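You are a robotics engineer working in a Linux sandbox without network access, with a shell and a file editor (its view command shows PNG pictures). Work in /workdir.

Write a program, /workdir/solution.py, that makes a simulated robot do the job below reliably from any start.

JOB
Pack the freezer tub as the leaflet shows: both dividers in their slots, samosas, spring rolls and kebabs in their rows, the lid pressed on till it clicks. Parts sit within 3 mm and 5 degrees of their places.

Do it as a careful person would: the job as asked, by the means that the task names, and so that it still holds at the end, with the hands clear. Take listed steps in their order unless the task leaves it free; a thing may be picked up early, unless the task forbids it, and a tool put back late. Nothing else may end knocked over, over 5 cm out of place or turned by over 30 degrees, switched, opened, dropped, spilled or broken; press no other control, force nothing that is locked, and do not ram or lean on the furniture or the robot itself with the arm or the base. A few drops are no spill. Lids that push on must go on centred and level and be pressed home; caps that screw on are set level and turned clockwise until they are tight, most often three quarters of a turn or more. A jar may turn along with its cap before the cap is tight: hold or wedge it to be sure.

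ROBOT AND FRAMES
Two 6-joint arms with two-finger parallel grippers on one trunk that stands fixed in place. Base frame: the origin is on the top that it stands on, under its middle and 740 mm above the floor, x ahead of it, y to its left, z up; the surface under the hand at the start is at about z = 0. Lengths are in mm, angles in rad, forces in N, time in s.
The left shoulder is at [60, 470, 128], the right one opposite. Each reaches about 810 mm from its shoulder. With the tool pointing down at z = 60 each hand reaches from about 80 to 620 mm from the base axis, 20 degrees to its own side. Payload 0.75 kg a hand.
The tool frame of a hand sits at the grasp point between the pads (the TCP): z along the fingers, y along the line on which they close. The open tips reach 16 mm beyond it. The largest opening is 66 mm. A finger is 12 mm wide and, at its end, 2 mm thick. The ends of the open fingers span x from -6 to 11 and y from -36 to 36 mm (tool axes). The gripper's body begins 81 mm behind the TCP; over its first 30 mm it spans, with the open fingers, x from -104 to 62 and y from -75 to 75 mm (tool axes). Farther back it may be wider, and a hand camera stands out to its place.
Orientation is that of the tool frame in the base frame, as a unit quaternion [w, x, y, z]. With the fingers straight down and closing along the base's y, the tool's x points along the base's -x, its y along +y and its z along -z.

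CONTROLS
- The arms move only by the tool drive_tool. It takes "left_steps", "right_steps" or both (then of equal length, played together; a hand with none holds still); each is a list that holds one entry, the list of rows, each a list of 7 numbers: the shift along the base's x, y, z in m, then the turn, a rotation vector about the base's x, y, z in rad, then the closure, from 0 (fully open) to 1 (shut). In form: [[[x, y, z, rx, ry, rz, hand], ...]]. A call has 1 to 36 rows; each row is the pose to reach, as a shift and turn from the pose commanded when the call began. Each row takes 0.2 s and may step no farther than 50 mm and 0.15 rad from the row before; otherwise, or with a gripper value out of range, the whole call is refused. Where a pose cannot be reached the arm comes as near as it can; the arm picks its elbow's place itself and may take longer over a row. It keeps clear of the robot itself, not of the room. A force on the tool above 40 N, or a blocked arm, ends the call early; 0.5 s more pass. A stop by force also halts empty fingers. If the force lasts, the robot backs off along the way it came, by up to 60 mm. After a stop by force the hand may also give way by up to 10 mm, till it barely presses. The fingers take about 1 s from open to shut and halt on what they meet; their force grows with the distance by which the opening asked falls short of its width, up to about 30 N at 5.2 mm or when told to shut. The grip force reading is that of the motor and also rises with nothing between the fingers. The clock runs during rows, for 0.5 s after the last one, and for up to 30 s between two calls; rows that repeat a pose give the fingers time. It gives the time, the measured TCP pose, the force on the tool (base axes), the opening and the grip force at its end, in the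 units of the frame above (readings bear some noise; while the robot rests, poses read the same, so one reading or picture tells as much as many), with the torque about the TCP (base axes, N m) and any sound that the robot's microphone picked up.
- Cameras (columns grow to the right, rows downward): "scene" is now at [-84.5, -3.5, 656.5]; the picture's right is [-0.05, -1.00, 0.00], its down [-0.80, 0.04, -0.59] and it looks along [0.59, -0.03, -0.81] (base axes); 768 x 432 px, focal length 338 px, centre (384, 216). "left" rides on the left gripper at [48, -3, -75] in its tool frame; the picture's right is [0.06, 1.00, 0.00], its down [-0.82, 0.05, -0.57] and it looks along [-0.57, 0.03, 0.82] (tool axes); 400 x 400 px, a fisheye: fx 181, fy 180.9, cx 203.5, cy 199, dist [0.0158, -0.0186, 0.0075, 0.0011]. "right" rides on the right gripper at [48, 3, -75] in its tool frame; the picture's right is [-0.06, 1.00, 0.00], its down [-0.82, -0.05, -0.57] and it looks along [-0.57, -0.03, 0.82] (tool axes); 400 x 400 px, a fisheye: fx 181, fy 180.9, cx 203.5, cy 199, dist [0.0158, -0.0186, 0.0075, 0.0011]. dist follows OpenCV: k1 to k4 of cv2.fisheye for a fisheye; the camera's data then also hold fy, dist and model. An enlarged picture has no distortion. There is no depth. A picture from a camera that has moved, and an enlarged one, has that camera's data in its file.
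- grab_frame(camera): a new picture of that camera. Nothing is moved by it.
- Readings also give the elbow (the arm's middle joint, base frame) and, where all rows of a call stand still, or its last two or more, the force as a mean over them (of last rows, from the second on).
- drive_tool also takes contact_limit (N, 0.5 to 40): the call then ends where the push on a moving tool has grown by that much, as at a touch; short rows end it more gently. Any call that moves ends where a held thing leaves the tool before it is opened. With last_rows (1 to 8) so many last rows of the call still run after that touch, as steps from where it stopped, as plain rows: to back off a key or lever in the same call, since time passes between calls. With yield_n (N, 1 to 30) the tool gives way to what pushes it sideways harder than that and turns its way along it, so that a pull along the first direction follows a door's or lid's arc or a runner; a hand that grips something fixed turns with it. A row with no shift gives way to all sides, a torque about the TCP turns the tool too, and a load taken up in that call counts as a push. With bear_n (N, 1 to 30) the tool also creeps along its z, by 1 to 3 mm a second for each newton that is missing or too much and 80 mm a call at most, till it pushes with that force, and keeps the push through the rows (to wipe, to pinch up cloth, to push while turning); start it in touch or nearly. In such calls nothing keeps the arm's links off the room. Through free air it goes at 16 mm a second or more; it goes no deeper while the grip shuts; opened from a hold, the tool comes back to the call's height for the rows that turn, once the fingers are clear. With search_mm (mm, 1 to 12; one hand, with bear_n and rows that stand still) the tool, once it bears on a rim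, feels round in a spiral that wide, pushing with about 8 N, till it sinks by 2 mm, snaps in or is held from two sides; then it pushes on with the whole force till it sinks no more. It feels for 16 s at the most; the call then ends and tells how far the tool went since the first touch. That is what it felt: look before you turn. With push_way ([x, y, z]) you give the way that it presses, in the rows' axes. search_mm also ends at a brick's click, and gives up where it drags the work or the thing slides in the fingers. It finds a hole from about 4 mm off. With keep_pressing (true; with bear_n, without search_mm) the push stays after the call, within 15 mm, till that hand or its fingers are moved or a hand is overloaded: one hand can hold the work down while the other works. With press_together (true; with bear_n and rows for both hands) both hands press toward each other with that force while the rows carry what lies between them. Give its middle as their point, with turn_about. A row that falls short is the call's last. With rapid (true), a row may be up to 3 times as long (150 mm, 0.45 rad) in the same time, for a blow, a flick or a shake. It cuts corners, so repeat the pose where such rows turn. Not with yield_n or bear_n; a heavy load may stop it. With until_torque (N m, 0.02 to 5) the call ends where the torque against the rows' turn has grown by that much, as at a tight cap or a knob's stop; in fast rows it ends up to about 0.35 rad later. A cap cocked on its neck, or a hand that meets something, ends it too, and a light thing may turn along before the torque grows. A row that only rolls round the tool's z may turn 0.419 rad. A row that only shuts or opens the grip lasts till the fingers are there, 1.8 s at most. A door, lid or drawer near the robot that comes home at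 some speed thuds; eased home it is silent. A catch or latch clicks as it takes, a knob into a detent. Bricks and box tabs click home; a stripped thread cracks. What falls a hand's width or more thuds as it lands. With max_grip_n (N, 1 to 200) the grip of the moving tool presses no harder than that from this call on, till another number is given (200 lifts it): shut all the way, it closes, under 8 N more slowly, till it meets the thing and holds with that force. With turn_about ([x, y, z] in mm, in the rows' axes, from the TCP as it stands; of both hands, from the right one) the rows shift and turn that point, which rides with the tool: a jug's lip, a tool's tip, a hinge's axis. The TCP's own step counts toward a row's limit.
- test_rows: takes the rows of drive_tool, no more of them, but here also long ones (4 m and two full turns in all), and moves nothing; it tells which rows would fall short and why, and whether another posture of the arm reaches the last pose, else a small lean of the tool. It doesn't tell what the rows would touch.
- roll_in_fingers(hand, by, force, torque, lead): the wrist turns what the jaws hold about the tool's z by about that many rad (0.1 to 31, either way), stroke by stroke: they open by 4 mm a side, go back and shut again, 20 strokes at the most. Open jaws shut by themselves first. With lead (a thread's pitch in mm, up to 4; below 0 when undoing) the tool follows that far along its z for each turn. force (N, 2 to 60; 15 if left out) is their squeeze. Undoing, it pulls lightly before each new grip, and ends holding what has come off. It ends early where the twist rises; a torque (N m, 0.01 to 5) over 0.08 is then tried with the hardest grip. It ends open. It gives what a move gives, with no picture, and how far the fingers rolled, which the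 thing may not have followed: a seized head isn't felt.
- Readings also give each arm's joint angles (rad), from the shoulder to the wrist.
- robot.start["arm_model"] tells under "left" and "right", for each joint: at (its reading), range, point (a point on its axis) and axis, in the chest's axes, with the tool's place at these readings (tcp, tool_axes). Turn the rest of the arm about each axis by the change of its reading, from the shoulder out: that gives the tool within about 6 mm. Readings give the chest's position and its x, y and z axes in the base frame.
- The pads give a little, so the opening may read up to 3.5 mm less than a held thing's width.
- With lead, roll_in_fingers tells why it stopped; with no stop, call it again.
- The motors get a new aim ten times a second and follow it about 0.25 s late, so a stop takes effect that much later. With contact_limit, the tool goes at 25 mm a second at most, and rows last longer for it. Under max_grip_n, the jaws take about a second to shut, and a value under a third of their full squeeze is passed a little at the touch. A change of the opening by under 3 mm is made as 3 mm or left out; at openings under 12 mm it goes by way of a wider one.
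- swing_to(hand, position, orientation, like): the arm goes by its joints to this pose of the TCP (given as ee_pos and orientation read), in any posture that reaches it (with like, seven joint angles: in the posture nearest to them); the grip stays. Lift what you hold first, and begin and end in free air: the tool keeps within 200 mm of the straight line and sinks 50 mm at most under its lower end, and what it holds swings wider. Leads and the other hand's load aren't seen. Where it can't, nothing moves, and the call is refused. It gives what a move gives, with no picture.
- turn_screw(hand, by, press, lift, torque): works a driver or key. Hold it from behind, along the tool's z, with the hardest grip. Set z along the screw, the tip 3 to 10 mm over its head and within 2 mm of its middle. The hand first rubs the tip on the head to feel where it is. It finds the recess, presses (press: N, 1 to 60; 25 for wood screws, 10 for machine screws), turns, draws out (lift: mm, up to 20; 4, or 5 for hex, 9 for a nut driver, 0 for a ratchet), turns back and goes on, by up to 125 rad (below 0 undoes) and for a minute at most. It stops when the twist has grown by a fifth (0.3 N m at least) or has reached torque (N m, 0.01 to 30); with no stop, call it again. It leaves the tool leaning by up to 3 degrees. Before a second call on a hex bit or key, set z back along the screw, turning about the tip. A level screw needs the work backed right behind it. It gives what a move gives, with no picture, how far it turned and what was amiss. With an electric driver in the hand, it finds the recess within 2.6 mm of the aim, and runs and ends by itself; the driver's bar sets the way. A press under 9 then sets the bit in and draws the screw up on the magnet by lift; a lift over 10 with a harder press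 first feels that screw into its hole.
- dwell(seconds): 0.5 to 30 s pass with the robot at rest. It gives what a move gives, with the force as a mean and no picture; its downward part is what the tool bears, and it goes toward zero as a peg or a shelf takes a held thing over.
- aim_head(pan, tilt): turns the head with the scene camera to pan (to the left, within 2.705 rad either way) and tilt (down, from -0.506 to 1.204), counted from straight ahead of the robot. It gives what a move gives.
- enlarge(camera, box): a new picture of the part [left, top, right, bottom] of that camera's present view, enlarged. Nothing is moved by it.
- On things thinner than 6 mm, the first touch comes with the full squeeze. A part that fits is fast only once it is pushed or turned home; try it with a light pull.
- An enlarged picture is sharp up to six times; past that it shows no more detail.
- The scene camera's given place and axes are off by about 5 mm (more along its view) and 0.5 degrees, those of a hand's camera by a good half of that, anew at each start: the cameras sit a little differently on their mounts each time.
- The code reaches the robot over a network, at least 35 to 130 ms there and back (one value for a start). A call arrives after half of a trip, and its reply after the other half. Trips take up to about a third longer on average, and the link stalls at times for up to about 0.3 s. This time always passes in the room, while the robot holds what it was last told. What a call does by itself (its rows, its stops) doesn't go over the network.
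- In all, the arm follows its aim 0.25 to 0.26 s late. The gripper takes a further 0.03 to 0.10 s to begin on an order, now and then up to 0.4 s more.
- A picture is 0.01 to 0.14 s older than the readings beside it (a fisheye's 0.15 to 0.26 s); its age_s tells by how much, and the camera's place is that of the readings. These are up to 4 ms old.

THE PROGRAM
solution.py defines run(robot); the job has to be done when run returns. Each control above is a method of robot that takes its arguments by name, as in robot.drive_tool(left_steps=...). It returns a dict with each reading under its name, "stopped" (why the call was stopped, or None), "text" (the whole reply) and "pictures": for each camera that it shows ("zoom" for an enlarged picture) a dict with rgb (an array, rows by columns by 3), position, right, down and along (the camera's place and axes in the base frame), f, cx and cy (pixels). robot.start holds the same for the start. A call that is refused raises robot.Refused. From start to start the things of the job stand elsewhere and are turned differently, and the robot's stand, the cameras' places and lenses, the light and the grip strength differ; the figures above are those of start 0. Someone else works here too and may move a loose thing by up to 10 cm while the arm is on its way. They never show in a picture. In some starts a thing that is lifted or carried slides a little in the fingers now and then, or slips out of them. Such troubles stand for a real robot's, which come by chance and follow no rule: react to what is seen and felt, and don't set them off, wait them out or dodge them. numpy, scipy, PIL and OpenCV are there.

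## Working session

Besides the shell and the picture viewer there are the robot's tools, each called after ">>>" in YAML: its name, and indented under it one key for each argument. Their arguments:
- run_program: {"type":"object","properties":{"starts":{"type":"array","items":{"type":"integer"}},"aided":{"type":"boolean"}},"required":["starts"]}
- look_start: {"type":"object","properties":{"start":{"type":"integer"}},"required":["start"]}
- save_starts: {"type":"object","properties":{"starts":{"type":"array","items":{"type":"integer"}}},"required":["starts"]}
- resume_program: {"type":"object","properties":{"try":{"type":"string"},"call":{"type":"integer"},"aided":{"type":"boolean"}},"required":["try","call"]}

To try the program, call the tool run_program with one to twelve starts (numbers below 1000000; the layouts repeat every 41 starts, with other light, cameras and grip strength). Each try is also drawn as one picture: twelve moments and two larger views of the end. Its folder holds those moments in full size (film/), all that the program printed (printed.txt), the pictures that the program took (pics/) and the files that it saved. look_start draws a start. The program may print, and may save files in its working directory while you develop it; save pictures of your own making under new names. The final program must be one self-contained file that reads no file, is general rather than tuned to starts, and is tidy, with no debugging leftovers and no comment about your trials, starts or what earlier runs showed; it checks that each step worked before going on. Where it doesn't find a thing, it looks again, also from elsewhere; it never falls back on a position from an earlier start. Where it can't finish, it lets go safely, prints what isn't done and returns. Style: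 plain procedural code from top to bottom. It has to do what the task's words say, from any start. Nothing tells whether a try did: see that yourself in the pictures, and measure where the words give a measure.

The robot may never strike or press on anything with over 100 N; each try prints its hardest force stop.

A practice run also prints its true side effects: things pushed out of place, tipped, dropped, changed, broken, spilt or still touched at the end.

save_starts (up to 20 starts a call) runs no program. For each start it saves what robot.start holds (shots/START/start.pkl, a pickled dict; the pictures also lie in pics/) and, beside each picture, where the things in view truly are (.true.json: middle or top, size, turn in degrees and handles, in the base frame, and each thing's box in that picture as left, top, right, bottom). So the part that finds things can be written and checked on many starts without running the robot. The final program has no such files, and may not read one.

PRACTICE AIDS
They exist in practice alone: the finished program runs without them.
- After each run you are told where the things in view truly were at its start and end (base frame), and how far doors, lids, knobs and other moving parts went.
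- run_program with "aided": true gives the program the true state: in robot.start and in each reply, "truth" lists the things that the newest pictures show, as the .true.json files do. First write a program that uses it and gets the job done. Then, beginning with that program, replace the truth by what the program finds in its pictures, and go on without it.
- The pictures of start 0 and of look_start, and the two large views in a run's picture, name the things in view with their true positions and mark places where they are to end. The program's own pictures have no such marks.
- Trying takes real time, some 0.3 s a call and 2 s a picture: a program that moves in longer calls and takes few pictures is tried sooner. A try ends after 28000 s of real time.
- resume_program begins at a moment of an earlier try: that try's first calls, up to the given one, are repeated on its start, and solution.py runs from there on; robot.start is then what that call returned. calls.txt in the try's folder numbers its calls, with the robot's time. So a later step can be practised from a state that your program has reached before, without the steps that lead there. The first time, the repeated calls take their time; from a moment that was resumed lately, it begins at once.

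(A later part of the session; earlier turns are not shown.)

```bash
cd /workdir && cat src/f_setup.py src/g_world.py
```

```text
# ---------------------------------------------------------------- calibration

def rest_pose(arm):
    return pose(pointing_down(), (300, SIDE[arm["name"]] * 560, 200))


def new_arm(robot, name):
    arm = {"name": name, "errors": np.zeros(len(ERROR_SPREAD)), "mount": MOUNT[name], "cast": WOOD, "closure": 0.0,
           "trim": np.zeros((3, 6)), "heard": ""}
    swing(robot, arm, rest_pose(arm))
    arm["lens"] = hand_picture(robot, arm)
    arm["cast"] = colour_cast(hand_picture(robot, arm, [80, 40, 320, 280])["rgb"])
    return arm


def tub_picture(robot, scene, tub):
    return scene_picture(robot, scene, apply(tub, box_points((-135, 135), (-160, 160), (0, 50))))


def table_pictures(robot, scene):
    return [scene_picture(robot, scene, box_points((80, 660), y, (0,))) for y in ((-170, 520), (-660, 130))]


def fit_tub(picture, tub, outline=rim_outline):
    return locate([picture], outline, tub, np.array([5, 5, 1e-3, 1e-5, 1e-5, 0.03]), (5, 4, 3, 2, 1.5))


def search_tub(picture):
    """The tub anywhere in a picture. Its ribs and the leaflet look like its rim, so many fits are compared."""
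    guess, = candidates(picture, "bright", TUB, MAT_TOP, rad(np.arange(-45, 46, 3)), 1)
    guess, _ = locate([picture], tub_outline, guess, np.array([10, 10, 1e-3, 1e-5, 1e-5, 0.06]), (14, 10, 6, 4))
    fits = [fit_tub(picture, guess @ flat_pose(x, 0, 0), lambda M: rim_outline(M) + tub_outline(M)) for x in range(-56, 33, 4)]
    return max(fits, key=lambda fit: fit[1])[0]


def level_scene(scene, things, views):
    """Correct the scene camera's height and tilt by level things of known size; a view ends with its thing's number."""
    def corrected(x):
        return (nudged(scene["eye"], np.r_[0, 0, 8 * x[0], 0.01 * x[1:3], 0]),
                [nudged(T, np.r_[15 * step[:2], 0, 0, 0, 0.03 * step[2]]) for T, step in zip(things, x[3:].reshape(-1, 3))])

    def placed(x):
        eye, poses = corrected(x)
        return [inv(eye) @ poses[number] for _, _, number in views]

    x, _ = align([view[:2] for view in views], placed, np.zeros(3 + 3 * len(things)), (8, 6, 6, 4, 3, 2, 1.5))
    scene["eye"], poses = corrected(x)
    return poses


def look_at_table(robot, pan, tilt):
    """Aim and calibrate the scene camera. Returns the world without its parts, or None if the tub is not seen."""
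    robot.aim_head(pan=pan, tilt=tilt)
    scene = robot.grab_frame(camera="scene")["pictures"]["scene"]
    axes = Rotation.from_matrix(np.c_[scene["right"], scene["down"], scene["along"]]).as_matrix()
    scene = dict(scene, eye=pose(axes, scene["position"]), cast=WOOD, range=750, blocks=[])
    halves = table_pictures(robot, scene)
    scene["cast"] = colour_cast(np.vstack([picture["rgb"] for picture in halves]))
    mat, = candidates(scene, "mat", MAT, 0, rad(np.arange(-6, 7, 1)), 1)
    mat, _ = locate([scene], mat_outline, mat, np.array([10, 10, 1e-3, 1e-5, 1e-5, 0.03]), (14, 10, 6))
    views = [(dict(picture, cast=scene["cast"]), mat_outline, 0) for picture in halves]
    mat, = level_scene(scene, [mat], views)
    world = {"scene": scene, "tub": search_tub(scene), "parts": [], "failures": []}
    picture, share = find_tub(robot, world)
    world["mat"], world["tub"] = level_scene(scene, [mat, world["tub"]], views + [(picture, rim_outline, 1)])
    world["leaflet"] = find_leaflet(scene, world["mat"])
    return world if share > 0.8 else None


def calibration_poses(arm, mat, tub):
    side = SIDE[arm["name"]]
    around_tub = [(-40, 0, 170, 0, 0, 0), (-60, 40, 120, 0, 0, 0), (-20, 70, 130, -60, 0, 0), (-50, -10, 130, 50, 0, 0),
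                  (0, 30, 120, 0, -15, 10), (-30, 70, 120, -100, 0, 0)]
    around_mat = [(60, 330, 120, 40, 0, 0), (-130, 260, 120, 110, 0, 0), (-200, 60, 120, -40, 0, 0)]
    return [within_reach(arm, pose(pointing_down(rad(side * yaw), rad([side * roll, pitch])), (T[0, 3] + x, T[1, 3] + side * y, z)))
            for T, views in ((tub, around_tub), (mat, around_mat)) for x, y, z, yaw, roll, pitch in views]


def calibration_pictures(robot, arm, mat, tub):
    pictures = []
    for T in calibration_poses(arm, mat, tub):
        travel(robot, arm, T)
        if not pictures:
            fingers = []
            for opening in (26, FULL_OPENING):
                set_opening(robot, arm, opening, rows=3)
                fingers.append(hand_picture(robot, arm, [110, 110, 290, 290]))
            arm["mount"] = fit_mount(arm, fingers)
        pictures.append(hand_picture(robot, arm))
    travel(robot, arm, rest_pose(arm))
    return pictures


def calibrate(robot, world, arm):
    """Find an arm's errors; it is done again if the tub was moved meanwhile. Says whether it worked."""
    for _ in range(3):
        tub = world["tub"]
        pictures = calibration_pictures(robot, arm, world["mat"], tub)
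        find_tub(robot, world)
        arm["errors"], share = fit_errors(arm, pictures, [(tub_outline, world["tub"]), (mat_outline, world["mat"])])
        take_reading(arm, arm["reply"])
        note(arm["name"], "calibrated", share, "tub moved", difference(world["tub"], tub)[:2], np.degrees(arm["errors"][:6]))  #D
        if share > 0.7 and norm((world["tub"] - tub)[:3, 3]) < 1.5:
            break
    return share > 0.6


# ---------------------------------------------------------------- what lies on the table
# The world is a dict with the poses of the mat, the tub, the rack and the leaflet, and the list of parts.
# A part is a dict with its kind, its pose T and the share of its outline that was seen.

def solids(world, without=None):
    """Everything but the food, as boxes."""
    boxes = TABLE_AND_ROBOT + moved_blocks(world["mat"], MAT_SLABS) + moved_blocks(world["leaflet"], LEAFLET)
    boxes += moved_blocks(world["tub"], TUB_WALLS + TUB_FITTINGS) + (moved_blocks(world["rack"], RACK) if "rack" in world else [])
    for part in world["parts"]:
        if part is not without:
            boxes += moved_blocks(part["T"], SOLIDS.get(part["kind"], []))
    return np.array(boxes)


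def near(boxes, point, distance):
    return boxes[(boxes @ np.r_[point, 1]).max(1) < distance]


def ground(boxes, spots):
    """The height of the highest upright box at each spot."""
    boxes = boxes[boxes[:, 5, 2] > 0.98]
    values = np.c_[spots, np.zeros(len(spots)), np.ones(len(spots))] @ boxes.transpose(0, 2, 1)
    return np.where(values[..., [0, 1, 3, 4]].max(2) < 0, -values[..., 5], 0).max(0)


def at_rest(world, kind, T):
    """How a food lies at T's spot and yaw: it leans on whatever is under its side, as low as it can."""
    level = flat_pose(*T[:2, 3], 0, yaw_of(T))
    grid = np.indices((91, 91)).reshape(2, -1).T - 45
    boxes = solids(world)
    boxes = near(boxes[boxes[:, 5, 3] > -100], np.r_[T[:2, 3], 10], 65)
    heights = ground(boxes, grid + T[:2, 3]).reshape(91, 91)
    under = apply(pose(level[:3, :3]), SURFACES[kind][SURFACES[kind][:, 2] < 3])
    best = np.zeros(2)
    for step in (0.2, 0.05, 0.015):
        tilts = best + step * np.array(list(itertools.product(range(-4, 5), repeat=2)))
        points = under @ spin(np.c_[tilts, np.zeros(len(tilts))]).transpose(0, 2, 1)
        cells = (points[..., :2].round().astype(int) + 45).clip(0, 90)
        lifts = (heights[cells[..., 0], cells[..., 1]] - points[..., 2]).max(1)
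        choice = (lifts + 1.5 * norm(tilts, axis=1)).argmin()
        best = tilts[choice]
        if not best.any() and lifts[choice] < heights[45, 45] - under[:, 2].min() + 0.5:
            break
    return nudged(level, np.r_[0, 0, lifts[choice], best, 0])


def with_walls(world, picture, without=None):
    """The picture, with the tub's walls and the dividers among the things that hide others."""
    walls = moved_blocks(world["tub"], TUB_WALLS)
    for part in world["parts"]:
        if part["kind"] == "divider" and part is not without:
            walls += moved_blocks(part["T"], SOLIDS["divider"])
    return dict(picture, blocks=picture["blocks"] + walls)


def framed(picture, kind, T):
    """How much of a part lies within the picture."""
    return in_view(picture, pixels_of(picture, apply(T, SHAPES[kind]))).mean()


def measure(world, picture, kind, T, error, without=None):
    """The part that lies within about error (mm) of T. From afar, a food with a dark underside seems to lie higher."""
    cue(picture, MATERIAL[kind])
    picture, afar = with_walls(world, picture, without), picture["range"] > 200
    lift = 1.1 * (afar and kind in ("spring roll", "kebab"))
    for spread, reaches in ((error, [error, 0.7 * error, 0.5 * error]), (3, [4, 3, 2]), (1.5, [2, 1.5])):
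        if kind in FOODS:
            T = raised(at_rest(world, kind, T), lift)
            tilt, yaw = 0.01 + 0.3 * tilt_of(T), 1e-4 if kind == "kebab" else spread / 30
        else:
            tilt, yaw = 0.002, spread / 120
        height = 250 / picture["range"] + 50 * tilt if kind in FOODS or not afar else 0.01
        T, share = locate([picture], outline_of(kind), T, np.array([spread, spread, height, tilt, tilt, yaw]), reaches)
        if share < 0.15:
            break
    return {"kind": kind, "T": raised(T, -lift), "share": share * (framed(picture, kind, T) ** 2 if afar else 1)}


def offset(kind, T, place):
    """How far a pose is from a place: in mm, where an angle counts as the same share of the tolerance."""
    turn = 0 if kind == "kebab" else wrap(yaw_of(T) - yaw_of(place), 2 * np.pi / SYMMETRY[kind])
    return max(norm((T - place)[:2, 3]), abs(T[2, 3] - place[2, 3]) / 1.5, np.degrees(max(abs(turn), tilt_of(T) / 2)) * 3 / 5)


def footprint(part):
    return apply(part["T"], SURFACES[part["kind"]][::3])[:, :2]


def distinct(parts):
    """The best seen parts, no two at one spot and no more of a kind than the leaflet lists."""
    kept = []
    for part in sorted(parts, key=lambda part: -part["share"]):
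        rivals = [other for other in kept if (other["kind"] in FOODS and part["kind"] in FOODS) or other["kind"] == part["kind"]]
        if (part["share"] > 0.5 and lacking(kept, part["kind"])
                and all(norm(footprint(other) - part["T"][:2, 3], axis=1).min() > 7 for other in rivals)):
            kept.append(part)
    return kept


def lacking(parts, kind):
    return [listed for listed, _ in PLACES].count(kind) - [part["kind"] for part in parts].count(kind)


def search(world, picture, kind):
    """The parts of a kind that a picture shows anywhere."""
    height, step, count = {"lid": (MAT_TOP, 2, 1), "divider": (38, 3, 4)}.get(kind, (20, 15, 7))
    yaws = rad(np.arange(0, 360 / SYMMETRY[kind], step))
    guesses = candidates(picture, MATERIAL[kind], SHAPES[kind], height, yaws, count, hollow=kind == "lid")
    return [measure(world, picture, kind, T, 8) for T in guesses]


def find_leaflet(picture, mat):
    """The leaflet's foot is a whitish band behind the mat."""
    y, z = np.meshgrid(np.arange(-500, 500, 2.0), np.arange(15, 60, 3.0))
    frame = mat @ pose(about_y(LEAFLET_LEAN), (LEAFLET_FOOT, 0, 0))
    white = sample(cue(picture, "mat"), pixels_of(picture, apply(frame, np.dstack([0 * y, y, z])))).mean(0)
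    rise, width = np.convolve(white, [1] * 8 + [-1] * 8, "same"), int(LEAFLET_WIDTH / 2)
    return frame @ flat_pose(0, y[0, (rise[8:-8 - width] - rise[8 + width:-8]).argmax() + 8] + LEAFLET_WIDTH / 2, 0)


def in_tub(world, part):
    return (np.abs(apply(inv(world["tub"]), part["T"][:3, 3])[:2]) < [TUB_X, TUB_Y]).all()


def find_tub(robot, world):
    """Look at the tub with the scene camera, and search for it if it has been moved. Returns the picture and the share seen."""
    before = world["tub"]
    picture = tub_picture(robot, world["scene"], before)
    tub, share = fit_tub(picture, before)
    if share < 0.8:
        guess = search_tub(scene_picture(robot, world["scene"], apply(before, box_points((-230, 230), (-280, 280), (0,)))))
        again = tub_picture(robot, world["scene"], guess)
        picture, tub, share = max((picture, tub, share), (again, *fit_tub(again, guess)), key=lambda sight: sight[2])
    note("  tubshare", share) if share < 0.9 else 0  #D
    if share > 0.6:
        for part in world["parts"]:
            if in_tub(world, part):
                part["T"] = tub @ inv(before) @ part["T"]
        world["tub"] = tub
    return picture, share


def identify(world, pictures):
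    """Find the parts again where they were; search for those that are not there."""
    parts, world["parts"] = world["parts"], []
    for kinds in (("divider",), ("lid",), FOODS):
        found = [part for part in parts if part["kind"] in kinds and part.get("seated")]
        for part in [part for part in parts if part["kind"] in kinds and not part.get("seated")]:
            picture = max(pictures, key=lambda picture: (framed(picture, part["kind"], part["T"]), picture["f"]))
            found = distinct(found + [part | measure(world, picture, part["kind"], part["T"], 4)])
        for kind, picture in itertools.product(kinds, pictures):
            if lacking([part for part in found if part["share"] > 0.65], kind):
                found = distinct(found + search(world, picture, kind))
        world["parts"] += found


def survey(robot, world):
    pictures = [find_tub(robot, world)[0]] + table_pictures(robot, world["scene"])
    identify(world, pictures)
    dividers = [part["T"] for part in world["parts"] if part["kind"] == "divider"]
    if len(dividers) == 2 and 25 < norm((dividers[0] - dividers[1])[:3, 3]) < 55:
        world["rack"] = flat_pose(*np.mean(dividers, 0)[:2, 3], 0, yaw_of(dividers[0]))
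    return pictures
```

```bash
cd /workdir && cat src/h_plan.py src/j_run.py tap.py cmp.py build.sh nt.sh ed.py
```

```text
# ---------------------------------------------------------------- choosing a grasp
# A grasp is a dict: the tool's pose in the part's frame, the width between the pads and a cost.
# A move is a dict: an arm, a part, a grasp, the part's pose at both ends and the height it is let go from.

def grasps_of(kind):
    leans = lambda *angles: sorted({sign * angle for angle in angles for sign in (1, -1)})
    if kind == "divider":
        return [{"tool": pose(R, np.array([0, 0, 4]) - R @ [TIP_MIDDLE, 0, TIP]), "width": 3.0, "cost": 0.3 * abs(lean)}
                for lean in leans(0, 8) for R in [pointing_down(0, (0, rad(lean)))]]
    if kind == "lid":
        return [{"tool": pose(R, np.array([0, 0, 16]) - R @ [TIP_MIDDLE, 0, TIP]), "width": 16.0, "cost": 0.06 * abs(lean)}
                for lean in leans(0, 8, 16, 24) for R in [about_z(np.pi / 2) @ pointing_down(0, (0, rad(lean)))]]
    grasps = []
    for yaw, sideways, forward in itertools.product((90, -90) if kind == "samosa" else (0,), leans(0, 4, 8, 14, 20), leans(0, 8, 16, 24, 32)):
        R = about_z(rad(yaw)) @ pointing_down(0, rad([sideways, forward]))
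        points = SURFACES[kind] @ R
        points = points[np.abs(points[:, 0]) < 5]
        touches = np.array([points[side * points[:, 1] > (side * points[:, 1]).max() - 0.3].mean(0) for side in (1, -1)])
        for bite, risk in ((4, 0), (2.5, 1), (1, 3), (-1, 8)):
            tips = np.array([0, touches[:, 1].mean(), touches[:, 2].max() + bite])
            grasps.append({"tool": pose(R, R @ (tips - [TIP_MIDDLE, 0, TIP])), "width": np.ptp(points[:, 1]),
                           "cost": risk + 0.2 * abs(sideways) + 0.06 * abs(forward)})
    return grasps


GRASPS = {kind: sorted(grasps_of(kind), key=lambda grasp: grasp["cost"]) for kind in SHAPES}
PICK_PLAY, TIGHT_PLAY, RELEASE_PLAY = 9.0, 6.0, 3.5


def surroundings(world, T, without):
    """The boxes and points that a hand at T has to clear. Thin walls count as thick on their far side."""
    boxes = near(solids(world, without), T[:3, 3], 170)
    boxes[..., 3] -= 25 * (np.roll(boxes @ T[:, 3], 3, axis=1) > 0)
    cloud = np.vstack([[0, 0, -1000]] + [apply(part["T"], SURFACES[part["kind"]]) for part in world["parts"] if part is not without])
    return boxes, cloud[(norm(cloud - T[:3, 3], axis=1) < 85) | (cloud[:, 2] < -500)]


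def clearance(around, tool, opening):
    boxes, cloud = around
    finger = FINGER_EDGES + [0, opening / 2, 0]
    hand = apply(tool, np.vstack([finger, finger * [1, -1, 1], BODY]))
    cloud = apply(inv(tool), cloud)
    cloud[:, 1] = np.abs(cloud[:, 1]) - opening / 2
    return min((boxes[..., :3] @ hand.T + boxes[..., 3:]).max(1).min(), (FINGER[:, :3] @ cloud.T + FINGER[:, 3:]).max(0).min())


def strain(arm, tool):
    """What it costs an arm to work at this pose and to rise from it; infinite where it cannot."""
    q = joints_for(arm, raised(tool, 45))
    if not ((q > JOINT_LOW + 0.15).all() and (q < JOINT_HIGH - 0.15).all() and q[2] > 0.53 and q[4] > 0.4):
        return np.inf
    rail = apply(raised(forward(arm["name"], q), -45), RAIL)
    to_shoulder = norm((rail - SHOULDER[arm["name"]])[:, :2], axis=1).min()
    return 3 * max(0, 0.85 - q[2]) + 0.5 * max(0, abs(q[5]) - 1.7) + 0.6 * tilt_of(tool) + 0.6 * max(0, 114 - to_shoulder)


def best_stance(arm, around, kind, T, grasp, play, drops, limit):
    """Of a part's equivalent poses at T and the heights above them, the cheapest for this grasp."""
    best = (limit, None, None)
    for turn in range(SYMMETRY[kind]):
        turned = T @ flat_pose(0, 0, 0, turn * 2 * np.pi / SYMMETRY[kind])
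        effort = strain(arm, turned @ grasp["tool"])
        for drop in drops:
            cost = effort + 0.6 * (drop - drops[0])
            if cost >= best[0]:
                break
            gap = clearance(around, raised(turned @ grasp["tool"], drop), min(FULL_OPENING, grasp["width"] + play))
            cost += 2.5 * max(0, 2 - gap) + 10 * max(0, -1 - gap)
            if cost < best[0]:
                best = (cost, turned, drop)
    return best


def setbacks(world, arm, part, grasp):
    """What it costs to try again at a spot where a move has failed: the more, the more alike the moves are."""
    return sum(0.5 + (failed["arm"] is arm) * (0.5 + 2 * (failed["grasp"] is grasp))
               for failed in world["failures"] if norm((failed["start"] - part["T"])[:3, 3]) < 12)


def plan_move(world, arms, part, goal, limit=25):
    """The cheapest way for one of the arms to take a part to the goal, or None."""
    kind, best = part["kind"], None
    play = TIGHT_PLAY if in_tub(world, part) else PICK_PLAY
    at_start, at_goal = surroundings(world, part["T"], part), surroundings(world, goal, part)
    drops = (1, 2.5, 4, 6, 8) if kind in FOODS else (0,)
    arms = [arm for arm in arms if all(norm(T[:2, 3] - SHOULDER[arm["name"]][:2]) < 700 for T in (part["T"], goal))]
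    for grasp, arm in itertools.product(GRASPS[kind], arms):
        cost = grasp["cost"] + setbacks(world, arm, part, grasp)
        taking, start, _ = best_stance(arm, at_start, kind, part["T"], grasp, play, (0,), limit - cost)
        if start is not None:
            leaving, end, drop = best_stance(arm, at_goal, kind, goal, grasp, RELEASE_PLAY, drops, limit - cost - taking)
            if end is not None:
                limit = cost + taking + leaving
                best = {"arm": arm, "part": part, "grasp": grasp, "start": start, "goal": end, "drop": drop,
                        "opening": min(FULL_OPENING, max(14, grasp["width"] + play)), "cost": limit}
    return best


def plan_slide(world, arms, part, goal, way):
    """How to slide a samosa to the goal with both fingertips, or None: ahead (way 1) by its base, or back (-1) by its sides."""
    turn = yaw_of(goal) - yaw_of(part["T"])
    start, opening = part["T"] @ flat_pose(0, 0, 0, turn - wrap(turn, 2 * np.pi / 3)), 20.0 if way > 0 else 36.0
    around, moves, base = surroundings(world, start, part), [], SHAPES["samosa"][:, 0].min()
    for arm, sideways, forward in itertools.product(arms, (-8, -4, 0, 4, 8), (0, 8, 16, 24)):
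        R = pointing_down(0, rad([sideways, -forward]))
        fingers = np.vstack([(FINGER_EDGES + [0, opening / 2, -TIP]) * [1, side, 1] for side in (1, -1)]) @ R.T
        height = -3 - fingers[:, 2].min()
        tips = fingers[fingers[:, 2] + height < 3]
        edge = base if way > 0 else -2 * base - np.sqrt(3) * np.abs(tips[:, 1])
        tool = backed(pose(R, (way * np.min(way * (edge - tips[:, 0])), 0, height)), TIP)
        ahead, aside = apply(inv(goal), start[:3, 3])[:2]
        gap = min(clearance(around, T @ tool, opening) for T in (goal @ flat_pose(ahead - 5 * way, aside, 0), goal))
        cost = strain(arm, goal @ tool) + 0.5 * abs(sideways) + 0.05 * forward + 2.5 * max(0, 2 - gap) + 3 * setbacks(world, arm, part, None)
        moves.append({"arm": arm, "part": part, "grasp": {"tool": tool}, "start": start, "goal": goal, "opening": opening, "way": way, "cost": cost})
    return min([move for move in moves if move["cost"] < 18], key=lambda move: move["cost"], default=None)


def free_spots(world, part, yaw):
    """Level places for a food near the robot, where both arms reach; the handiest first."""
    others = cKDTree(np.vstack([[0, 1000]] + [footprint(other) for other in world["parts"] if other is not part]))
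    boxes = solids(world)
    for x, y in sorted(itertools.product(range(105, 270, 15), range(-140, 141, 20)), key=lambda spot: 0.4 * abs(spot[0] - 130) + abs(spot[1])):
        under = apply(flat_pose(x, y, 0, yaw), 1.2 * SURFACES[part["kind"]][::4])[:, :2]
        heights = ground(boxes, under)
        if np.ptp(heights) < 0.5 and heights.max() < 21 and others.query(under)[0].min() > 12:
            yield flat_pose(x, y, heights.max() - SHAPES[part["kind"]][:, 2].min(), yaw)


def plan_relay(world, arms, part, goal):
    """A move to a free spot from which the food is easy to take to the goal; its cost counts both moves."""
    best = None
    for spot in itertools.islice(free_spots(world, part, yaw_of(goal)), 0, 30, 3):
        resting = dict(part, T=spot)
        second = plan_move(dict(world, parts=[resting if other is part else other for other in world["parts"]]), arms, resting, goal)
        first = second and plan_move(world, arms, part, spot)
        if first and (not best or first["cost"] + second["cost"] < best["cost"]):
            best = dict(first, cost=first["cost"] + second["cost"], onward=second["cost"], drop=first["drop"] + 1, aside=True)
            if best["cost"] < 12:
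                break
    return best


# ---------------------------------------------------------------- the job

FAR_SAMOSA, SHORT_OF_WALL = 2, 15.0
MOST_MOVES = 16


def holders(world):
    """For each place in the tub, the part that is at it or nearly so, or None, and how far off that is."""
    found = []
    for kind, place in PLACES:
        offsets = [(offset(kind, part["T"], world["tub"] @ place), part) for part in world["parts"] if part["kind"] == kind]
        miss, part = min(offsets, key=lambda pair: pair[0], default=(np.inf, None))
        found.append((part, miss) if miss < 10 else (None, np.inf))
    return found


def next_job(world, first_open):
    """The place to work on and the parts that may go there. What lies astray in the tub goes first."""
    held = [part for part, _ in holders(world)]
    loose = [part for part in world["parts"] if all(part is not other for other in held)]
    astray = max([part for part in loose if in_tub(world, part)], key=lambda part: part["T"][2, 3], default=None)
    if astray:
        return next(number for number, (kind, _) in enumerate(PLACES) if kind == astray["kind"] and not held[number]), [astray]
    return first_open, [held[first_open]] if held[first_open] else [part for part in loose if part["kind"] == PLACES[first_open][0]]


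def choose_slide(world, arms, part, goal, allowed):
    """Push a samosa that lies in line toward its place, first not quite and then by what was missing; else draw it back."""
    ahead, aside = apply(inv(goal), part["T"][:3, 3])[:2]
    last = part.get("last", {})
    if tilt_of(part["T"]) > rad(5) or abs(aside) > 12 or ahead < -25:
        return None
    if ahead < -1 and abs(aside) < allowed - 0.3 and abs(wrap(yaw_of(part["T"]) - yaw_of(goal), 2 * np.pi / 3)) < rad(12):
        arms, aim = ([last["arm"]], min(2.5, last["aim"] - ahead)) if "aim" in last else (arms, max(-3.0, ahead / 4))
        move = plan_slide(world, arms, part, goal @ flat_pose(aim, 0, 0), 1)
        return move and dict(move, aim=aim)
    return plan_slide(world, arms, part, goal @ flat_pose(1 - SHORT_OF_WALL, 0, 0), -1) if ahead > -9 else None


def choose_move(world, arms, parts, number, allowed):
    """The next move toward a place. The fingers have no room at the far samosa's, so that one is set down short and pushed."""
    kind, goal = PLACES[number][0], world["tub"] @ PLACES[number][1]
    if number == FAR_SAMOSA:
        if len(parts) == 1 and (move := choose_slide(world, arms, parts[0], goal, allowed)):
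            return move
        goal = goal @ flat_pose(-SHORT_OF_WALL, 0, 0)
    moves = [plan_move(world, arms, part, goal) for part in parts if tilt_of(part["T"]) < rad(8) or kind not in FOODS]
    move = min(filter(None, moves), key=lambda move: move["cost"], default=None)
    if kind in FOODS and (not move or move["cost"] > 13):
        for part in parts:
            relay = plan_relay(world, arms, part, goal)
            if relay and (not move or relay["onward"] + 2.5 < move["cost"]):
                return relay
    return move


def pack(robot, world, arms):
    """Fill the places in the leaflet's order, looking after each move. Returns the numbers of those that stay open."""
    tries, allowed = [0] * len(PLACES), [1.8] * len(PLACES)
    while not any(part["kind"] == "lid" and part.get("seated") for part in world["parts"]):
        survey(robot, world)
        keep(arms, world); report(world, tries)  #D
        misses = [miss for _, miss in holders(world)]
        allowed = [max(limit, 2.4) if miss <= limit else limit for miss, limit in zip(misses, allowed)]
        todo = [number for number, miss in enumerate(misses) if miss > allowed[number] or number == len(PLACES) - 1]
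        for part in world["parts"]:
            if part["kind"] != "lid" and len(todo) == 1:
                part["seated"] = True
        number, parts = next_job(world, todo[0])
        if not parts:
            look_around(robot, world, arms, PLACES[number][0])
            number, parts = next_job(world, todo[0])
        tries[number] += 1
        if number > 5: return summary(world, tries)  #X
        if tries[number] > MOST_MOVES:
            summary(world, tries)  #D
            return todo
        move = choose_move(world, arms, parts, number, allowed[number])
        note_move(number, move)  #D
        if move:
            carry_out(robot, world, move)
        if misses[number] < np.inf:
            allowed[number] = min(2.9, allowed[number] + 0.15)
    lid = measure(world, tub_picture(robot, world["scene"], world["tub"]), "lid", world["tub"] @ PLACES[-1][1], 4)
    summary(world, tries)  #D
    return [] if lid["share"] > 0.6 and offset("lid", lid["T"], world["tub"] @ PLACES[-1][1]) < 5 else [len(PLACES) - 1]


def run(robot):
    arms = [new_arm(robot, name) for name in SIDE]
    world = look_at_table(robot, 0.0, 1.0) or look_at_table(robot, -0.15, 0.9) or look_at_table(robot, 0.15, 1.05)
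    if not world or not all(calibrate(robot, world, arm) for arm in arms):
        print("Nothing is done: the tub could not be made out.")
        return
    todo = pack(robot, world, arms)
    print("Not done: " + ", ".join(PLACES[number][0] for number in todo) if todo else "The tub is packed and closed.")


# ---- development only
import pickle,time,traceback
DEG=np.array([1,1,1,57.3,57.3,57.3])
np.set_printoptions(precision=1,suppress=True,linewidth=170)
def note(*a):
    with open('notes.txt','a') as f: print('%4d'%(len(TAP.log)-1),*[round(float(v),2) if isinstance(v,(float,np.floating)) else v for v in a],file=f)
def show(name,p,kind,T):
    im=np.ascontiguousarray(p['rgb']).copy()
    outline=tub_outline if kind=='tub' else outline_of(kind)
    for _,e in outline(inv(p['eye'])@T):
        P=apply(T,e[:,:3]);h=hidden(p['eye'][:3,3],P,p['blocks'],1)
        for q,hh in zip(pixels_of(p,P),h):
            if abs(q).max()<3000: cv2.circle(im,tuple(int(v) for v in q.round()),1,(0,0,255) if hh else (255,0,0),-1)
    cv2.imwrite('v%04d_%s.jpg'%(len(TAP.log)-1,name),im[...,::-1])
def keep(*a):
    thin=lambda d:{k:v for k,v in d.items() if not(isinstance(v,np.ndarray) and v.size>5000 and k!='rgb')}
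    arms,world=a
    arms=[dict(x,lens=dict(thin(x['lens']),rgb=np.zeros((400,400,0))),reply=TAP.thin(x['reply'])) for x in arms]
    pickle.dump((arms,dict(world,scene=dict(thin(world['scene']),rgb=np.zeros((432,768,0))))),open('state%04d.pkl'%(len(TAP.log)-1),'wb'))
class Tap:
    def __init__(s,robot): s.r=robot;s.start=robot.start;s.Refused=robot.Refused;s.log=[('start',{},s.thin(robot.start))];s.truth=robot.start.get('truth');s.n=0
    def thin(s,r): return dict(r,pictures={k:{a:b for a,b in v.items() if a!='rgb'} for k,v in r.get('pictures',{}).items()})
    def __getattr__(s,name):
        def call(**kw):
            try: r=getattr(s.r,name)(**kw)
            except s.Refused as e:
                s.log.append((name,kw,{'refused':str(e)}));raise
            s.log.append((name,kw,s.thin(r)))
            if r.get('truth'): s.truth=r['truth']
            if r.get('pictures'): s.n+=1
            if r.get('stopped'): note('   STOPPED',r['stopped'][:110])
            for k in r:
                if k=='heard' and r[k]: note('   SOUND',r[k])
            return r
        return call
_run=run
def run(robot):
    global TAP
    TAP=Tap(robot)
    try: _run(TAP)
    except Exception: print(traceback.format_exc()[-1200:])
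    finally: pickle.dump(TAP.log,open('log.pkl','wb'));print('calls',len(TAP.log),'pics',TAP.n,'cpu',round(time.process_time()))


# ---- development only
NAMES={'teal divider':'divider','clear lid':'lid','freezer tub':'tub'}
def true_T(o):
    k=NAMES.get(o['name'],o['name']);c=o['centre'];y=rad(o['yaw']);flip=o.get('tilt',0)>90
    if k=='samosa': return flat_pose(*c,y+(-1 if flip else 1)*np.pi/2)@flat_pose(-7.2,0,0)
    if k=='tub': return flat_pose(c[0],c[1],c[2]-21,y+np.pi/2)
    if k=='lid': return flat_pose(c[0],c[1],c[2]-14.5,y+np.pi/2)
    return flat_pose(*c,y)
def versus(part,truth,tub):
    tt=[true_T(o) for o in truth if o['name']=='freezer tub'];bias=(tub-tt[0])[:3,3]*[1,1,0] if tt else 0
    os_=[o for o in truth if NAMES.get(o['name'],o['name'])==part['kind']]
    if not os_: return None
    o=min(os_,key=lambda o:norm(true_T(o)[:3,3]+bias-part['T'][:3,3]));T=true_T(o)
    dy=0 if part['kind']=='kebab' else np.degrees(wrap(yaw_of(part['T'])-yaw_of(T),2*np.pi/SYMMETRY[part['kind']]))
    return np.r_[part['T'][:3,3]-T[:3,3]-bias,dy,np.degrees(tilt_of(part['T'])),o.get('tilt',0)]
LAST={}
def true_errors():
    truth=[o for l in TAP.log[-3:] for o in l[2].get('truth',[])]
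    tt=[true_T(o) for o in truth if o['name']=='freezer tub'];out={}
    for n,(kind,place) in enumerate(PLACES):
        es=[(place_error(kind,place,inv(tt[0])@true_T(o)),o.get('tilt',0)) for o in truth if tt and NAMES.get(o['name'],o['name'])==kind]
        if es: out[n]=min(es,key=lambda e:norm(e[0][:3]))
    return out
def place_error(kind,place,D): return np.r_[(D-place)[:3,3],0 if kind=='kebab' else np.degrees(wrap(yaw_of(D)-yaw_of(place),2*np.pi/SYMMETRY[kind]))]
def report(world,tries):
    te=true_errors()
    for n,(kind,place) in enumerate(PLACES):
        ps=[p for p in world['parts'] if p['kind']==kind]
        if not ps or not tries[n] or offset(kind,inv(world['tub'])@min(ps,key=lambda p:offset(kind,inv(world['tub'])@p['T'],place))['T'],place)>25: continue
        p=min(ps,key=lambda p:offset(kind,inv(world['tub'])@p['T'],place));e=place_error(kind,place,inv(world['tub'])@p['T'])
        key=(tries[n],tuple((e/2.5).round()))
        if n in LAST and LAST[n][0]==tries[n] and norm(LAST[n][1]-e)<1.2: continue
        LAST[n]=(tries[n],e)
        note('    =',n,'true',*te.get(n,()),'scene',e,p['share'])
    for kind in SHAPES:
        if lacking(world['parts'],kind): note('    LACKING',kind)
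def note_move(n,move):
    if not move: return note('MOVE',n,PLACES[n][0],'none')
    note('MOVE',n,PLACES[n][0],move['arm']['name'],'from',move['start'][:3,3],'cost',move['cost'],'drop',move.get('drop'),'lean',np.degrees(tilt_of(move['grasp']['tool'])),*[k for k in('aside',) if move.get(k)],*(['push',move['way'],move.get('aim')] if 'way' in move else []))
def summary(world,tries):
    te=true_errors();print('tries',''.join('%x'%t for t in tries),'worst',max([(round(float(norm(e[0][:2])),1),n) for n,e in te.items()],default=0),max([(round(float(abs(e[0][3])),1),n) for n,e in te.items()],default=0))
def rel(name):
    """true pose of the highest such thing in the tub's frame"""
    t=[o for o in TAP.truth or [] if o['name']==name];u=[o for o in TAP.truth or [] if o['name']=='freezer tub']
    if not(t and u): return None
    o=max(t,key=lambda o:(o['centre'][0]>300,o['centre'][2],-o['centre'][1]))
    return np.r_[(inv(true_T(u[0]))@true_T(o))[:3,3],wrap(o['yaw']-u[0]['yaw'],90),o['tilt']],np.array(u[0]['centre'][:2]+[u[0]['yaw']])
#!/bin/sh
# build.sh [extra files]  -> solution.py
cd /workdir && cat src/[a-z]_*.py "$@" > solution.py && python -m py_compile solution.py
#!/bin/sh
# nt.sh run start [grep pattern]
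sed -E 's/array\(//g; s/\.0\b//g; s/([0-9])\. /\1 /g; s/([0-9])\.\]/\1]/g; s/([0-9])\.,/\1,/g; s/,//g; s/ +/ /g; s/\[ /[/g; s/ \]/]/g; s/-0([] ])/0\1/g; s/[()]//g' /workdir/runs/$1_start$2/notes.txt | grep -E "${3:-.}" | cut -c1-${4:-170}
def sub(f,a,b,n=1):
    f='/workdir/src/'+f if not f.startswith('/') else f
    s=open(f).read();assert s.count(a)==n,(f,a,s.count(a));open(f,'w').write(s.replace(a,b))
def cut(f,a,b,new):
    """replace from the start of a up to (not including) b"""
    f='/workdir/src/'+f if not f.startswith('/') else f
    s=open(f).read();assert s.count(a)==1,(f,a,s.count(a));i=s.index(a);j=s.index(b,i+1) if b else len(s);open(f,'w').write(s[:i]+new+s[j:])
```

```bash
cd /workdir && cat src/i_act.py dev.py
```

```text
# ---------------------------------------------------------------- taking a part and putting it down

SQUEEZE = {"divider": 200, "lid": 200, "samosa": 3, "spring roll": 3, "kebab": 3}
VIEW = {"divider": (30, 20, -60), "lid": (35, 0, -110)}
HELD_SPREAD = dict.fromkeys(FOODS, (3, 0.5, 2, 0.02, 0.04, 0.04, 0.03)) | {
    "divider": (0.3, 0.5, 0.3, 0.006, 0.02, 0.015, 0.2), "lid": (2, 1, 2, 0.02, 0.04, 0.02, 1e-4)}


def part_picture(robot, arm, kind, T, margin):
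    if kind not in FOODS:
        return hand_picture(robot, arm)
    return close_up(robot, arm, apply(T, SHAPES[kind] * (1 + margin / 25)))


def sight_part(robot, world, move):
    """Hover over a part and measure it by the reckoning of that arm. None if it is not there."""
    arm, part, T = move["arm"], move["part"], move["start"]
    view = T @ move["grasp"]["tool"] @ flat_pose(*VIEW.get(part["kind"], (0, 0, -55)))
    if not travel(robot, arm, within_reach(arm, view, 590)):
        return None
    picture = part_picture(robot, arm, part["kind"], T, 20)
    seen = measure(world, picture, part["kind"], T, 9, part)
    note("  seen", seen["share"], difference(seen["T"], T) * DEG); show("seen", picture, part["kind"], seen["T"])  #D
    turn = 0 if part["kind"] == "kebab" else yaw_of(seen["T"]) - yaw_of(T)
    return pose(about_z(turn) @ T[:3, :3], seen["T"][:3, 3]) if seen["share"] > 0.55 else None


def approach(robot, world, move, T, tool):
    """Bring the fingers down to a part at T along the tool's axis, unless they are off that line or the part has gone."""
    arm, part = move["arm"], move["part"]
    set_opening(robot, arm, move["opening"], rows=2)
    if not (follow(robot, arm, straight(arm, backed(tool, 26))) and settle(robot, arm, backed(tool, 26), 1.5, 3.0, 3)):
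        return False
    picture = part_picture(robot, arm, part["kind"], T, 10)
    seen = measure(world, picture, part["kind"], T, 4, part)
    note("  again", seen["share"], difference(seen["T"], T) * DEG); show("again", picture, part["kind"], seen["T"])  #D
    if seen["share"] < 0.3 or norm((seen["T"] - T)[:2, 3]) > 6:
        return False
    if follow(robot, arm, straight(arm, backed(tool, 1), 7)):
        settle(robot, arm, tool, 0.8, 1.0, 3)
    miss = difference(tool, arm["tool"])
    note("  approach", miss * DEG)  #D
    return not arm["stopped"] and norm(miss[:2]) < 2.2 and abs(miss[2]) < 3.5


def let_go(robot, move, opening):
    arm = move["arm"]
    set_opening(robot, arm, min(FULL_OPENING, opening), rows=3)
    follow(robot, arm, straight(arm, backed(arm["tool"], 55), 8))


def take(robot, world, move):
    """Grasp a part and lift it; the move then holds the part's pose in the tool's frame."""
    arm, grasp = move["arm"], move["grasp"]
    T = sight_part(robot, world, move)
    if T is None:
        return False
    if approach(robot, world, move, T, T @ grasp["tool"]):
        set_opening(robot, arm, max(0, grasp["width"] - 12), SQUEEZE[move["part"]["kind"]], rows=3)
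        note("  gripped", arm["opening"], "of", grasp["width"], arm["reply"][arm["name"] + "_grasp_force"])  #D
        if abs(arm["opening"] - grasp["width"] + 1.5) < 4.5 + 0.05 * grasp["width"]:
            move["origin"], move["held"] = arm["tool"], inv(arm["tool"]) @ T
            move["held"][1, 3] = inv(grasp["tool"])[1, 3]
            follow(robot, arm, straight(arm, raised(arm["tool"], 45)))
            return True
    let_go(robot, move, move["opening"])
    return False


def sight_tub(picture, world):
    """What carries a pose in the world over to the reckoning of the arm that took this picture of the tub, or None."""
    spread, tub = np.array([3, 3, 1.5, 0.005, 0.005, 0.012]), world["tub"]
    foods = [block(apply(part["T"], SHAPES[part["kind"]])) for part in world["parts"] if part["kind"] in FOODS and in_tub(world, part)]
    picture = dict(picture, blocks=picture["blocks"] + foods)
    views, places = [(picture, tub_outline)], [tub]
    for part in world["parts"]:
        if part["kind"] == "divider" and part.get("seated"):
            views.append((with_walls(world, picture, part), outline_of("divider")))
            places.append(min((tub @ place for _, place in PLACES[:2]), key=lambda T: norm((T - part["T"])[:3, 3])))
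    x, share = align(views, lambda x: [inv(nudged(picture["eye"], x * spread)) @ T for T in places], np.zeros(6), (7, 5, 3, 2, 1.5))
    note("  tub", share, difference(picture["eye"] @ inv(nudged(picture["eye"], x * spread)) @ tub, tub) * DEG); show("tub", picture, "tub", picture["eye"] @ inv(nudged(picture["eye"], x * spread)) @ tub)  #D
    return picture["eye"] @ inv(nudged(picture["eye"], x * spread)) if share > 0.5 else None


def sight_held(picture, move):
    """A held part's pose in the tool's frame: it may have slid and turned between the pads, which squash a food."""
    arm, kind, held = move["arm"], move["part"]["kind"], move["held"]
    camera, spread = inv(arm["mount"]), np.array(HELD_SPREAD[kind])
    squash = min(1.0, (arm["opening"] + 0.5) / move["grasp"]["width"]) if kind in FOODS else 1.0
    if kind == "divider":
        pitched = [nudged(held, [0, 0, 0, 0, pitch, 0]) for pitch in rad(np.arange(-14, 14.1, 0.5))]
        ends = np.dstack(np.meshgrid(np.r_[100:107:2, 112:119:2] * -np.sign(held[0, 0]), np.arange(-3, 3.1), 18.0))
        teal = [sample(cue(picture, "teal"), project(picture, apply(camera @ T, ends))).max(0) for T in pitched]
        held = pitched[np.argmax(np.array(teal) @ np.repeat([1, -1], 4))]

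    def placed(x):
        return [camera @ np.diag([1, squash + x[6] * spread[6], 1, 1]) @ nudged(held, x[:6] * spread[:6])]

    x, share = align([(picture, outline_of(kind))], placed, np.zeros(7), (8, 6, 4, 3, 2, 1.5, 1))
    return nudged(held, x[:6] * spread[:6]), share


def line_up(robot, world, move, hover):
    """Hover near the goal and look at the tub and the held part. Returns the goal by the arm's reckoning, or None."""
    arm, kind = move["arm"], move["part"]["kind"]
    for _ in range(2):
        if arm["stopped"] or not travel(robot, arm, flat_pose(*hover) @ move["goal"] @ inv(move["held"]), 110 if kind in FOODS else 125):
            return None
        picture = hand_picture(robot, arm)
        close = part_picture(robot, arm, kind, arm["tool"] @ move["held"], 10) if kind in FOODS else picture
        before = move["held"]  #D
        move["held"], share = sight_held(close, move)
        note("  held", share, difference(move["held"], before) * DEG, arm["opening"]); show("held", close, kind, arm["tool"] @ move["held"])  #D
        if share < 0.3:
            return None
        if move.get("aside"):
            return move["goal"]
        if kind in FOODS:
            picture["blocks"] += [block(apply(arm["tool"] @ move["held"], SHAPES[kind]))]
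        shift = sight_tub(picture, world)
        if shift is not None:
            return shift @ move["goal"]
        place = inv(world["tub"]) @ move["goal"]
        travel(robot, arm, pose(arm["tool"][:3, :3], (330, SIDE[arm["name"]] * 400, 200)))
        find_tub(robot, world)
        move["goal"] = world["tub"] @ place
    return None


def put_food(robot, world, move):
    arm, kind = move["arm"], move["part"]["kind"]
    goal = line_up(robot, world, move, (0, 0, 48))
    if goal is None:
        return False
    lying = goal @ move["grasp"]["tool"] @ move["held"]
    turn = 0 if kind == "kebab" else wrap(yaw_of(goal) - yaw_of(lying))
    lying = pose(about_z(turn) @ lying[:3, :3], goal[:3, 3])
    lying = raised(lying, apply(goal, SHAPES[kind])[:, 2].min() - apply(lying, SHAPES[kind])[:, 2].min() + move["drop"])
    tool = lying @ inv(move["held"])
    above = raised(tool, 46 - move["drop"])
    if not follow(robot, arm, straight(arm, above) + straight(arm, raised(tool, 1), 8, above)):
        return False
    settle(robot, arm, tool)
    note("  release", difference(tool, arm["tool"]) * DEG, "tilt", np.degrees(tilt_of(lying)), arm["force"])  #D
    let_go(robot, move, max(arm["opening"], move["grasp"]["width"]) + RELEASE_PLAY)
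    return True


def in_slots(robot, world, move):
    """Whether both ends of the held divider have gone in between their rails."""
    picture = hand_picture(robot, move["arm"])
    move["held"], shift = sight_held(picture, move)[0], sight_tub(picture, world)
    if shift is None:
        return False
    ends = apply(inv(shift @ move["goal"]) @ move["arm"]["tool"] @ move["held"], [(-105, 0, 0), (105, 0, 0)])
    note("  ends", ends[0], ends[1], rel("teal divider"))  #D
    return np.abs(ends[:, 1]).max() < 3.5 and ends[:, 2].max() < 31


def put_divider(robot, world, move):
    """Wriggle a divider into the mouths of its slots, and push it down only once it is seen to be in both."""
    arm = move["arm"]
    for attempt in range(6):
        goal = line_up(robot, world, move, (-20, 0, 52))
        if goal is None:
            break
        tool = goal @ inv(move["held"])
        follow(robot, arm, straight(arm, raised(tool, 48), 6))
        follow(robot, arm, straight(arm, raised(tool, 42), 4))
        settle(robot, arm, raised(tool, 41))
        note("  hover", difference(raised(tool, 41), arm["tool"]) * DEG, rel("teal divider"))  #D
        if wriggle(robot, arm, tool, 40, 26, 2.0 + 0.3 * attempt, 5) and in_slots(robot, world, move):
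            tool = pose(goal[:3, :3] @ move["held"][:3, :3].T, tool[:3, 3])
            follow(robot, arm, straight(arm, raised(tool, -4), 4))
            note("  down", difference(tool, arm["tool"]) * DEG, arm["force"], rel("teal divider"))  #D
            if (arm["tool"] - tool)[2, 3] < 11:
                let_go(robot, move, 14)
                return True
        follow(robot, arm, straight(arm, pose(arm["tool"][:3, :3], arm["tool"][:3, 3] * [1, 1, 0] + UP * (tool[2, 3] + 55)), 5))
    return False


def put_lid(robot, world, move):
    """Lay the lid on the rim and press on its knob, harder and harder, till it snaps on."""
    arm = move["arm"]
    for attempt in range(3):
        goal = line_up(robot, world, move, (0, 0, 44))
        if goal is None:
            break
        tool, arm["heard"] = goal @ inv(move["held"]), ""
        follow(robot, arm, straight(arm, raised(tool, 13), 6))
        settle(robot, arm, raised(tool, 12))
        note("  hover", difference(raised(tool, 12), arm["tool"]) * DEG, rel("clear lid"))  #D
        wriggle(robot, arm, tool, 11, 0, 1.5 * attempt, 1 + attempt)
        for depth in range(7, 44, 4):
            if arm["heard"] or not follow(robot, arm, straight(arm, raised(tool, -depth), 3)):
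                break
            note("  down", depth, difference(tool, arm["tool"]) * DEG, arm["force"], rel("clear lid"))  #D
        if "snap" in arm["heard"] or "click" in arm["heard"]:
            follow(robot, arm, [arm["q"]])
            let_go(robot, move, 30)
            return True
        follow(robot, arm, straight(arm, raised(tool, 45), 6))
    return False


def put_back(robot, move):
    """Return a part that could not be placed to where it was taken from."""
    arm, kind = move["arm"], move["part"]["kind"]
    if kind == "divider" or arm["opening"] > move["grasp"]["width"] / 2:
        travel(robot, arm, raised(move["origin"], 45))
        wriggle(robot, arm, move["origin"], 40, 2, 2.5 if kind == "divider" else 0, 3)
        let_go(robot, move, move["opening"])


def slide(robot, world, move):
    """Slide a samosa to its goal."""
    arm, grasp, way = move["arm"], move["grasp"]["tool"], move["way"]
    start = sight_part(robot, world, move)
    shift = None if start is None else sight_tub(hand_picture(robot, arm), world)
    if shift is None:
        return False
    goal = shift @ move["goal"]
    ahead, aside = apply(inv(goal), start[:3, 3])[:2]
    done = approach(robot, world, move, start, goal @ flat_pose(ahead - 5 * way, aside, 0) @ grasp)
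    if done:
        follow(robot, arm, straight(arm, goal @ flat_pose(-way, 0, 0) @ grasp, 2.5))
        settle(robot, arm, goal @ grasp, 0.5, 2.0, 3)
        note("  pushed", difference(goal @ grasp, arm["tool"]) * DEG)  #D
        follow(robot, arm, straight(arm, goal @ flat_pose(-5 * way, 0, 1) @ grasp, 3))
    let_go(robot, move, move["opening"])
    return done


def inspect(robot, world, move):
    """Look at a divider that has just been let go, and note whether it stands in its slots."""
    arm, part = move["arm"], move["part"]
    follow(robot, arm, straight(arm, within_reach(arm, backed(arm["tool"], 25), 590)))
    set_opening(robot, arm, FULL_OPENING, rows=3)
    picture = hand_picture(robot, arm)
    shift = sight_tub(picture, world)
    if shift is not None:
        picture = dict(picture, eye=inv(shift) @ picture["eye"], blocks=moved_blocks(inv(shift), picture["blocks"]))
        seen = measure(world, picture, "divider", part["T"], 6, part)
        note("  inspect", seen["share"], difference(seen["T"], part["T"]) * DEG); show("inspect", picture, part["kind"], seen["T"])  #D
        part["seated"] = seen["share"] > 0.5 and offset("divider", seen["T"], part["T"]) < 3


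def park(robot, arm):
    travel(robot, arm, rest_pose(arm))
    set_opening(robot, arm, FULL_OPENING)
    swing(robot, arm, rest_pose(arm))


def carry_out(robot, world, move):
    """Make a move and go out of the scene camera's way. A move that fails is noted, so that another is tried."""
    part, kind = move["part"], move["part"]["kind"]
    if "way" in move:
        done = slide(robot, world, move)
    else:
        done = take(robot, world, move) and {"divider": put_divider, "lid": put_lid}.get(kind, put_food)(robot, world, move)
    if done:
        part.update(T=move["goal"], seated=kind == "lid", last=move)
        if kind == "divider":
            inspect(robot, world, move)
    else:
        world["failures"].append(move)
        if "held" in move:
            put_back(robot, move)
    park(robot, move["arm"])
    return done


def look_around(robot, world, arms, kind):
    """Search from above, with the hands' cameras, for parts that the scene camera does not show."""
    for arm in arms:
        for x, y in ((300, 520), (420, 330), (400, 60), (200, 120)):
            if lacking(world["parts"], kind) and travel(robot, arm, within_reach(arm, pose(pointing_down(), (x, SIDE[arm["name"]] * y, 190)))):
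                picture = dict(hand_picture(robot, arm), range=300)
                world["parts"] = distinct(world["parts"] + search(world, picture, kind))
        park(robot, arm)
import pickle,glob,sys,time
import numpy as np
np.set_printoptions(precision=2,suppress=True,linewidth=170)
for f in sorted(glob.glob('/workdir/src/[a-z]_*.py')): exec(compile(open(f).read(),f,'exec'))
def load(run): return pickle.load(open(run+'/log.pkl','rb'))
def save(f,im): cv2.imwrite(f,np.ascontiguousarray(im[...,::-1]))
def given(c):
    u,_,v=np.linalg.svd(np.c_[c['right'],c['down'],c['along']]);return pose(u@v,c['position'])
def draw(p,items,s=1,gain=1):
    im=cv2.resize(np.clip(p['rgb']*float(gain),0,255).astype(np.uint8),None,fx=s,fy=s,interpolation=cv2.INTER_CUBIC)
    for outline,T in items:
        M=inv(p['eye'])@T
        for name,e in outline(M):
            P=apply(T,e[:,:3]);h=hidden(p['eye'][:3,3],P,p['blocks'],1)
            for q,hh in zip(pixels_of(p,P),h):
                if abs(q).max()<3000: cv2.circle(im,tuple(int(v) for v in((q+.5)*s-.5).round()),1,(0,0,255) if hh else (255,0,0),-1)
    return im
def sheet(ims,cols,f='/workdir/tmp/a.png',s=1):
    h=max(i.shape[0] for i in ims);w=max(i.shape[1] for i in ims)
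    W=np.zeros((h*((len(ims)+cols-1)//cols),w*cols,3),np.uint8)
    for k,i in enumerate(ims):
        if i.ndim==2: i=np.dstack([np.clip(i*255,0,255).astype(np.uint8)]*3)
        W[k//cols*h:k//cols*h+i.shape[0],k%cols*w:k%cols*w+i.shape[1]]=i
    save(f,cv2.resize(W,None,fx=s,fy=s,interpolation=cv2.INTER_AREA))
def last(start=None): return sorted(glob.glob('/workdir/runs/*_start%s'%('*' if start is None else start)))[-1]
exec(open('/workdir/cmp.py').read())
class Fake:
    def __init__(s,r):
        s.L=load(r);s.r=r;s.files=sorted(f for f in glob.glob(r+'/pics/*.png') if '/000_' not in f)
        s.P=[dict(next(iter(x['pictures'].values())),rgb=cv2.imread(f)[...,::-1].copy()) for (n,k,x),f in zip([l for l in s.L[1:] if l[2].get('pictures')],s.files)]
    def aim_head(s,**k): pass
    def grab_frame(s,**k): return {'pictures':{'scene':s.P[2]}}
    def enlarge(s,camera,box):
        c=[(np.abs(np.array(k['box'])-box).sum(),i) for i,k in enumerate([l[1] for l in s.L[1:] if l[2].get('pictures')]) if k.get('camera')=='scene' and 'box' in k]
        return {'pictures':{'zoom':s.P[min(c)[1]]}}
class Rec:
    """pictures and readings of a run, by call index"""
    def __init__(s,r):
        s.r=r;s.L=load(r);fs=sorted(f for f in glob.glob(r+'/pics/*.png') if '/000_' not in f)
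        fs.sort(key=lambda f:int(f.split('/')[-1].split('_')[0]))
        s.files=dict(zip([i for i,l in enumerate(s.L) if i and l[2].get('pictures')],fs))
        s.states=sorted(glob.glob(r+'/state*.pkl'))
        s.notes=[(int(l[:4]),l[4:].strip()) for l in open(r+'/notes.txt') if l[:4].strip().isdigit()]
    def state(s,i):
        c=[f for f in s.states if int(f[-8:-4])<=i] or s.states[:1]
        return pickle.load(open(c[-1],'rb'))
    def arm(s,i,name):
        a=[a for a in s.state(i)[0] if a['name']==name][0]
        take_reading(a,[l[2] for l in s.L[:i+1] if name+'_joint angles' in l[2]][-1]);return a
    def pic(s,i):
        n,k,r=s.L[i];p=dict(next(iter(r['pictures'].values())),rgb=cv2.imread(s.files[i])[...,::-1].copy())
        if k['camera']=='scene':
            sc=s.state(i)[1]['scene'];return dict(p,eye=sc['eye'],cast=sc['cast'],range=750,blocks=[])
        a=s.arm(i,k['camera'])
        return dict(p,eye=a['tool']@a['mount'],cast=a['cast'],range=110,q=a['q'],opening=a['opening'],blocks=moved_blocks(a['tool'],hand_blocks(a['opening'])),arm=a)
    def calls(s,word): return [i for i,t in s.notes if t.startswith(word)]
```

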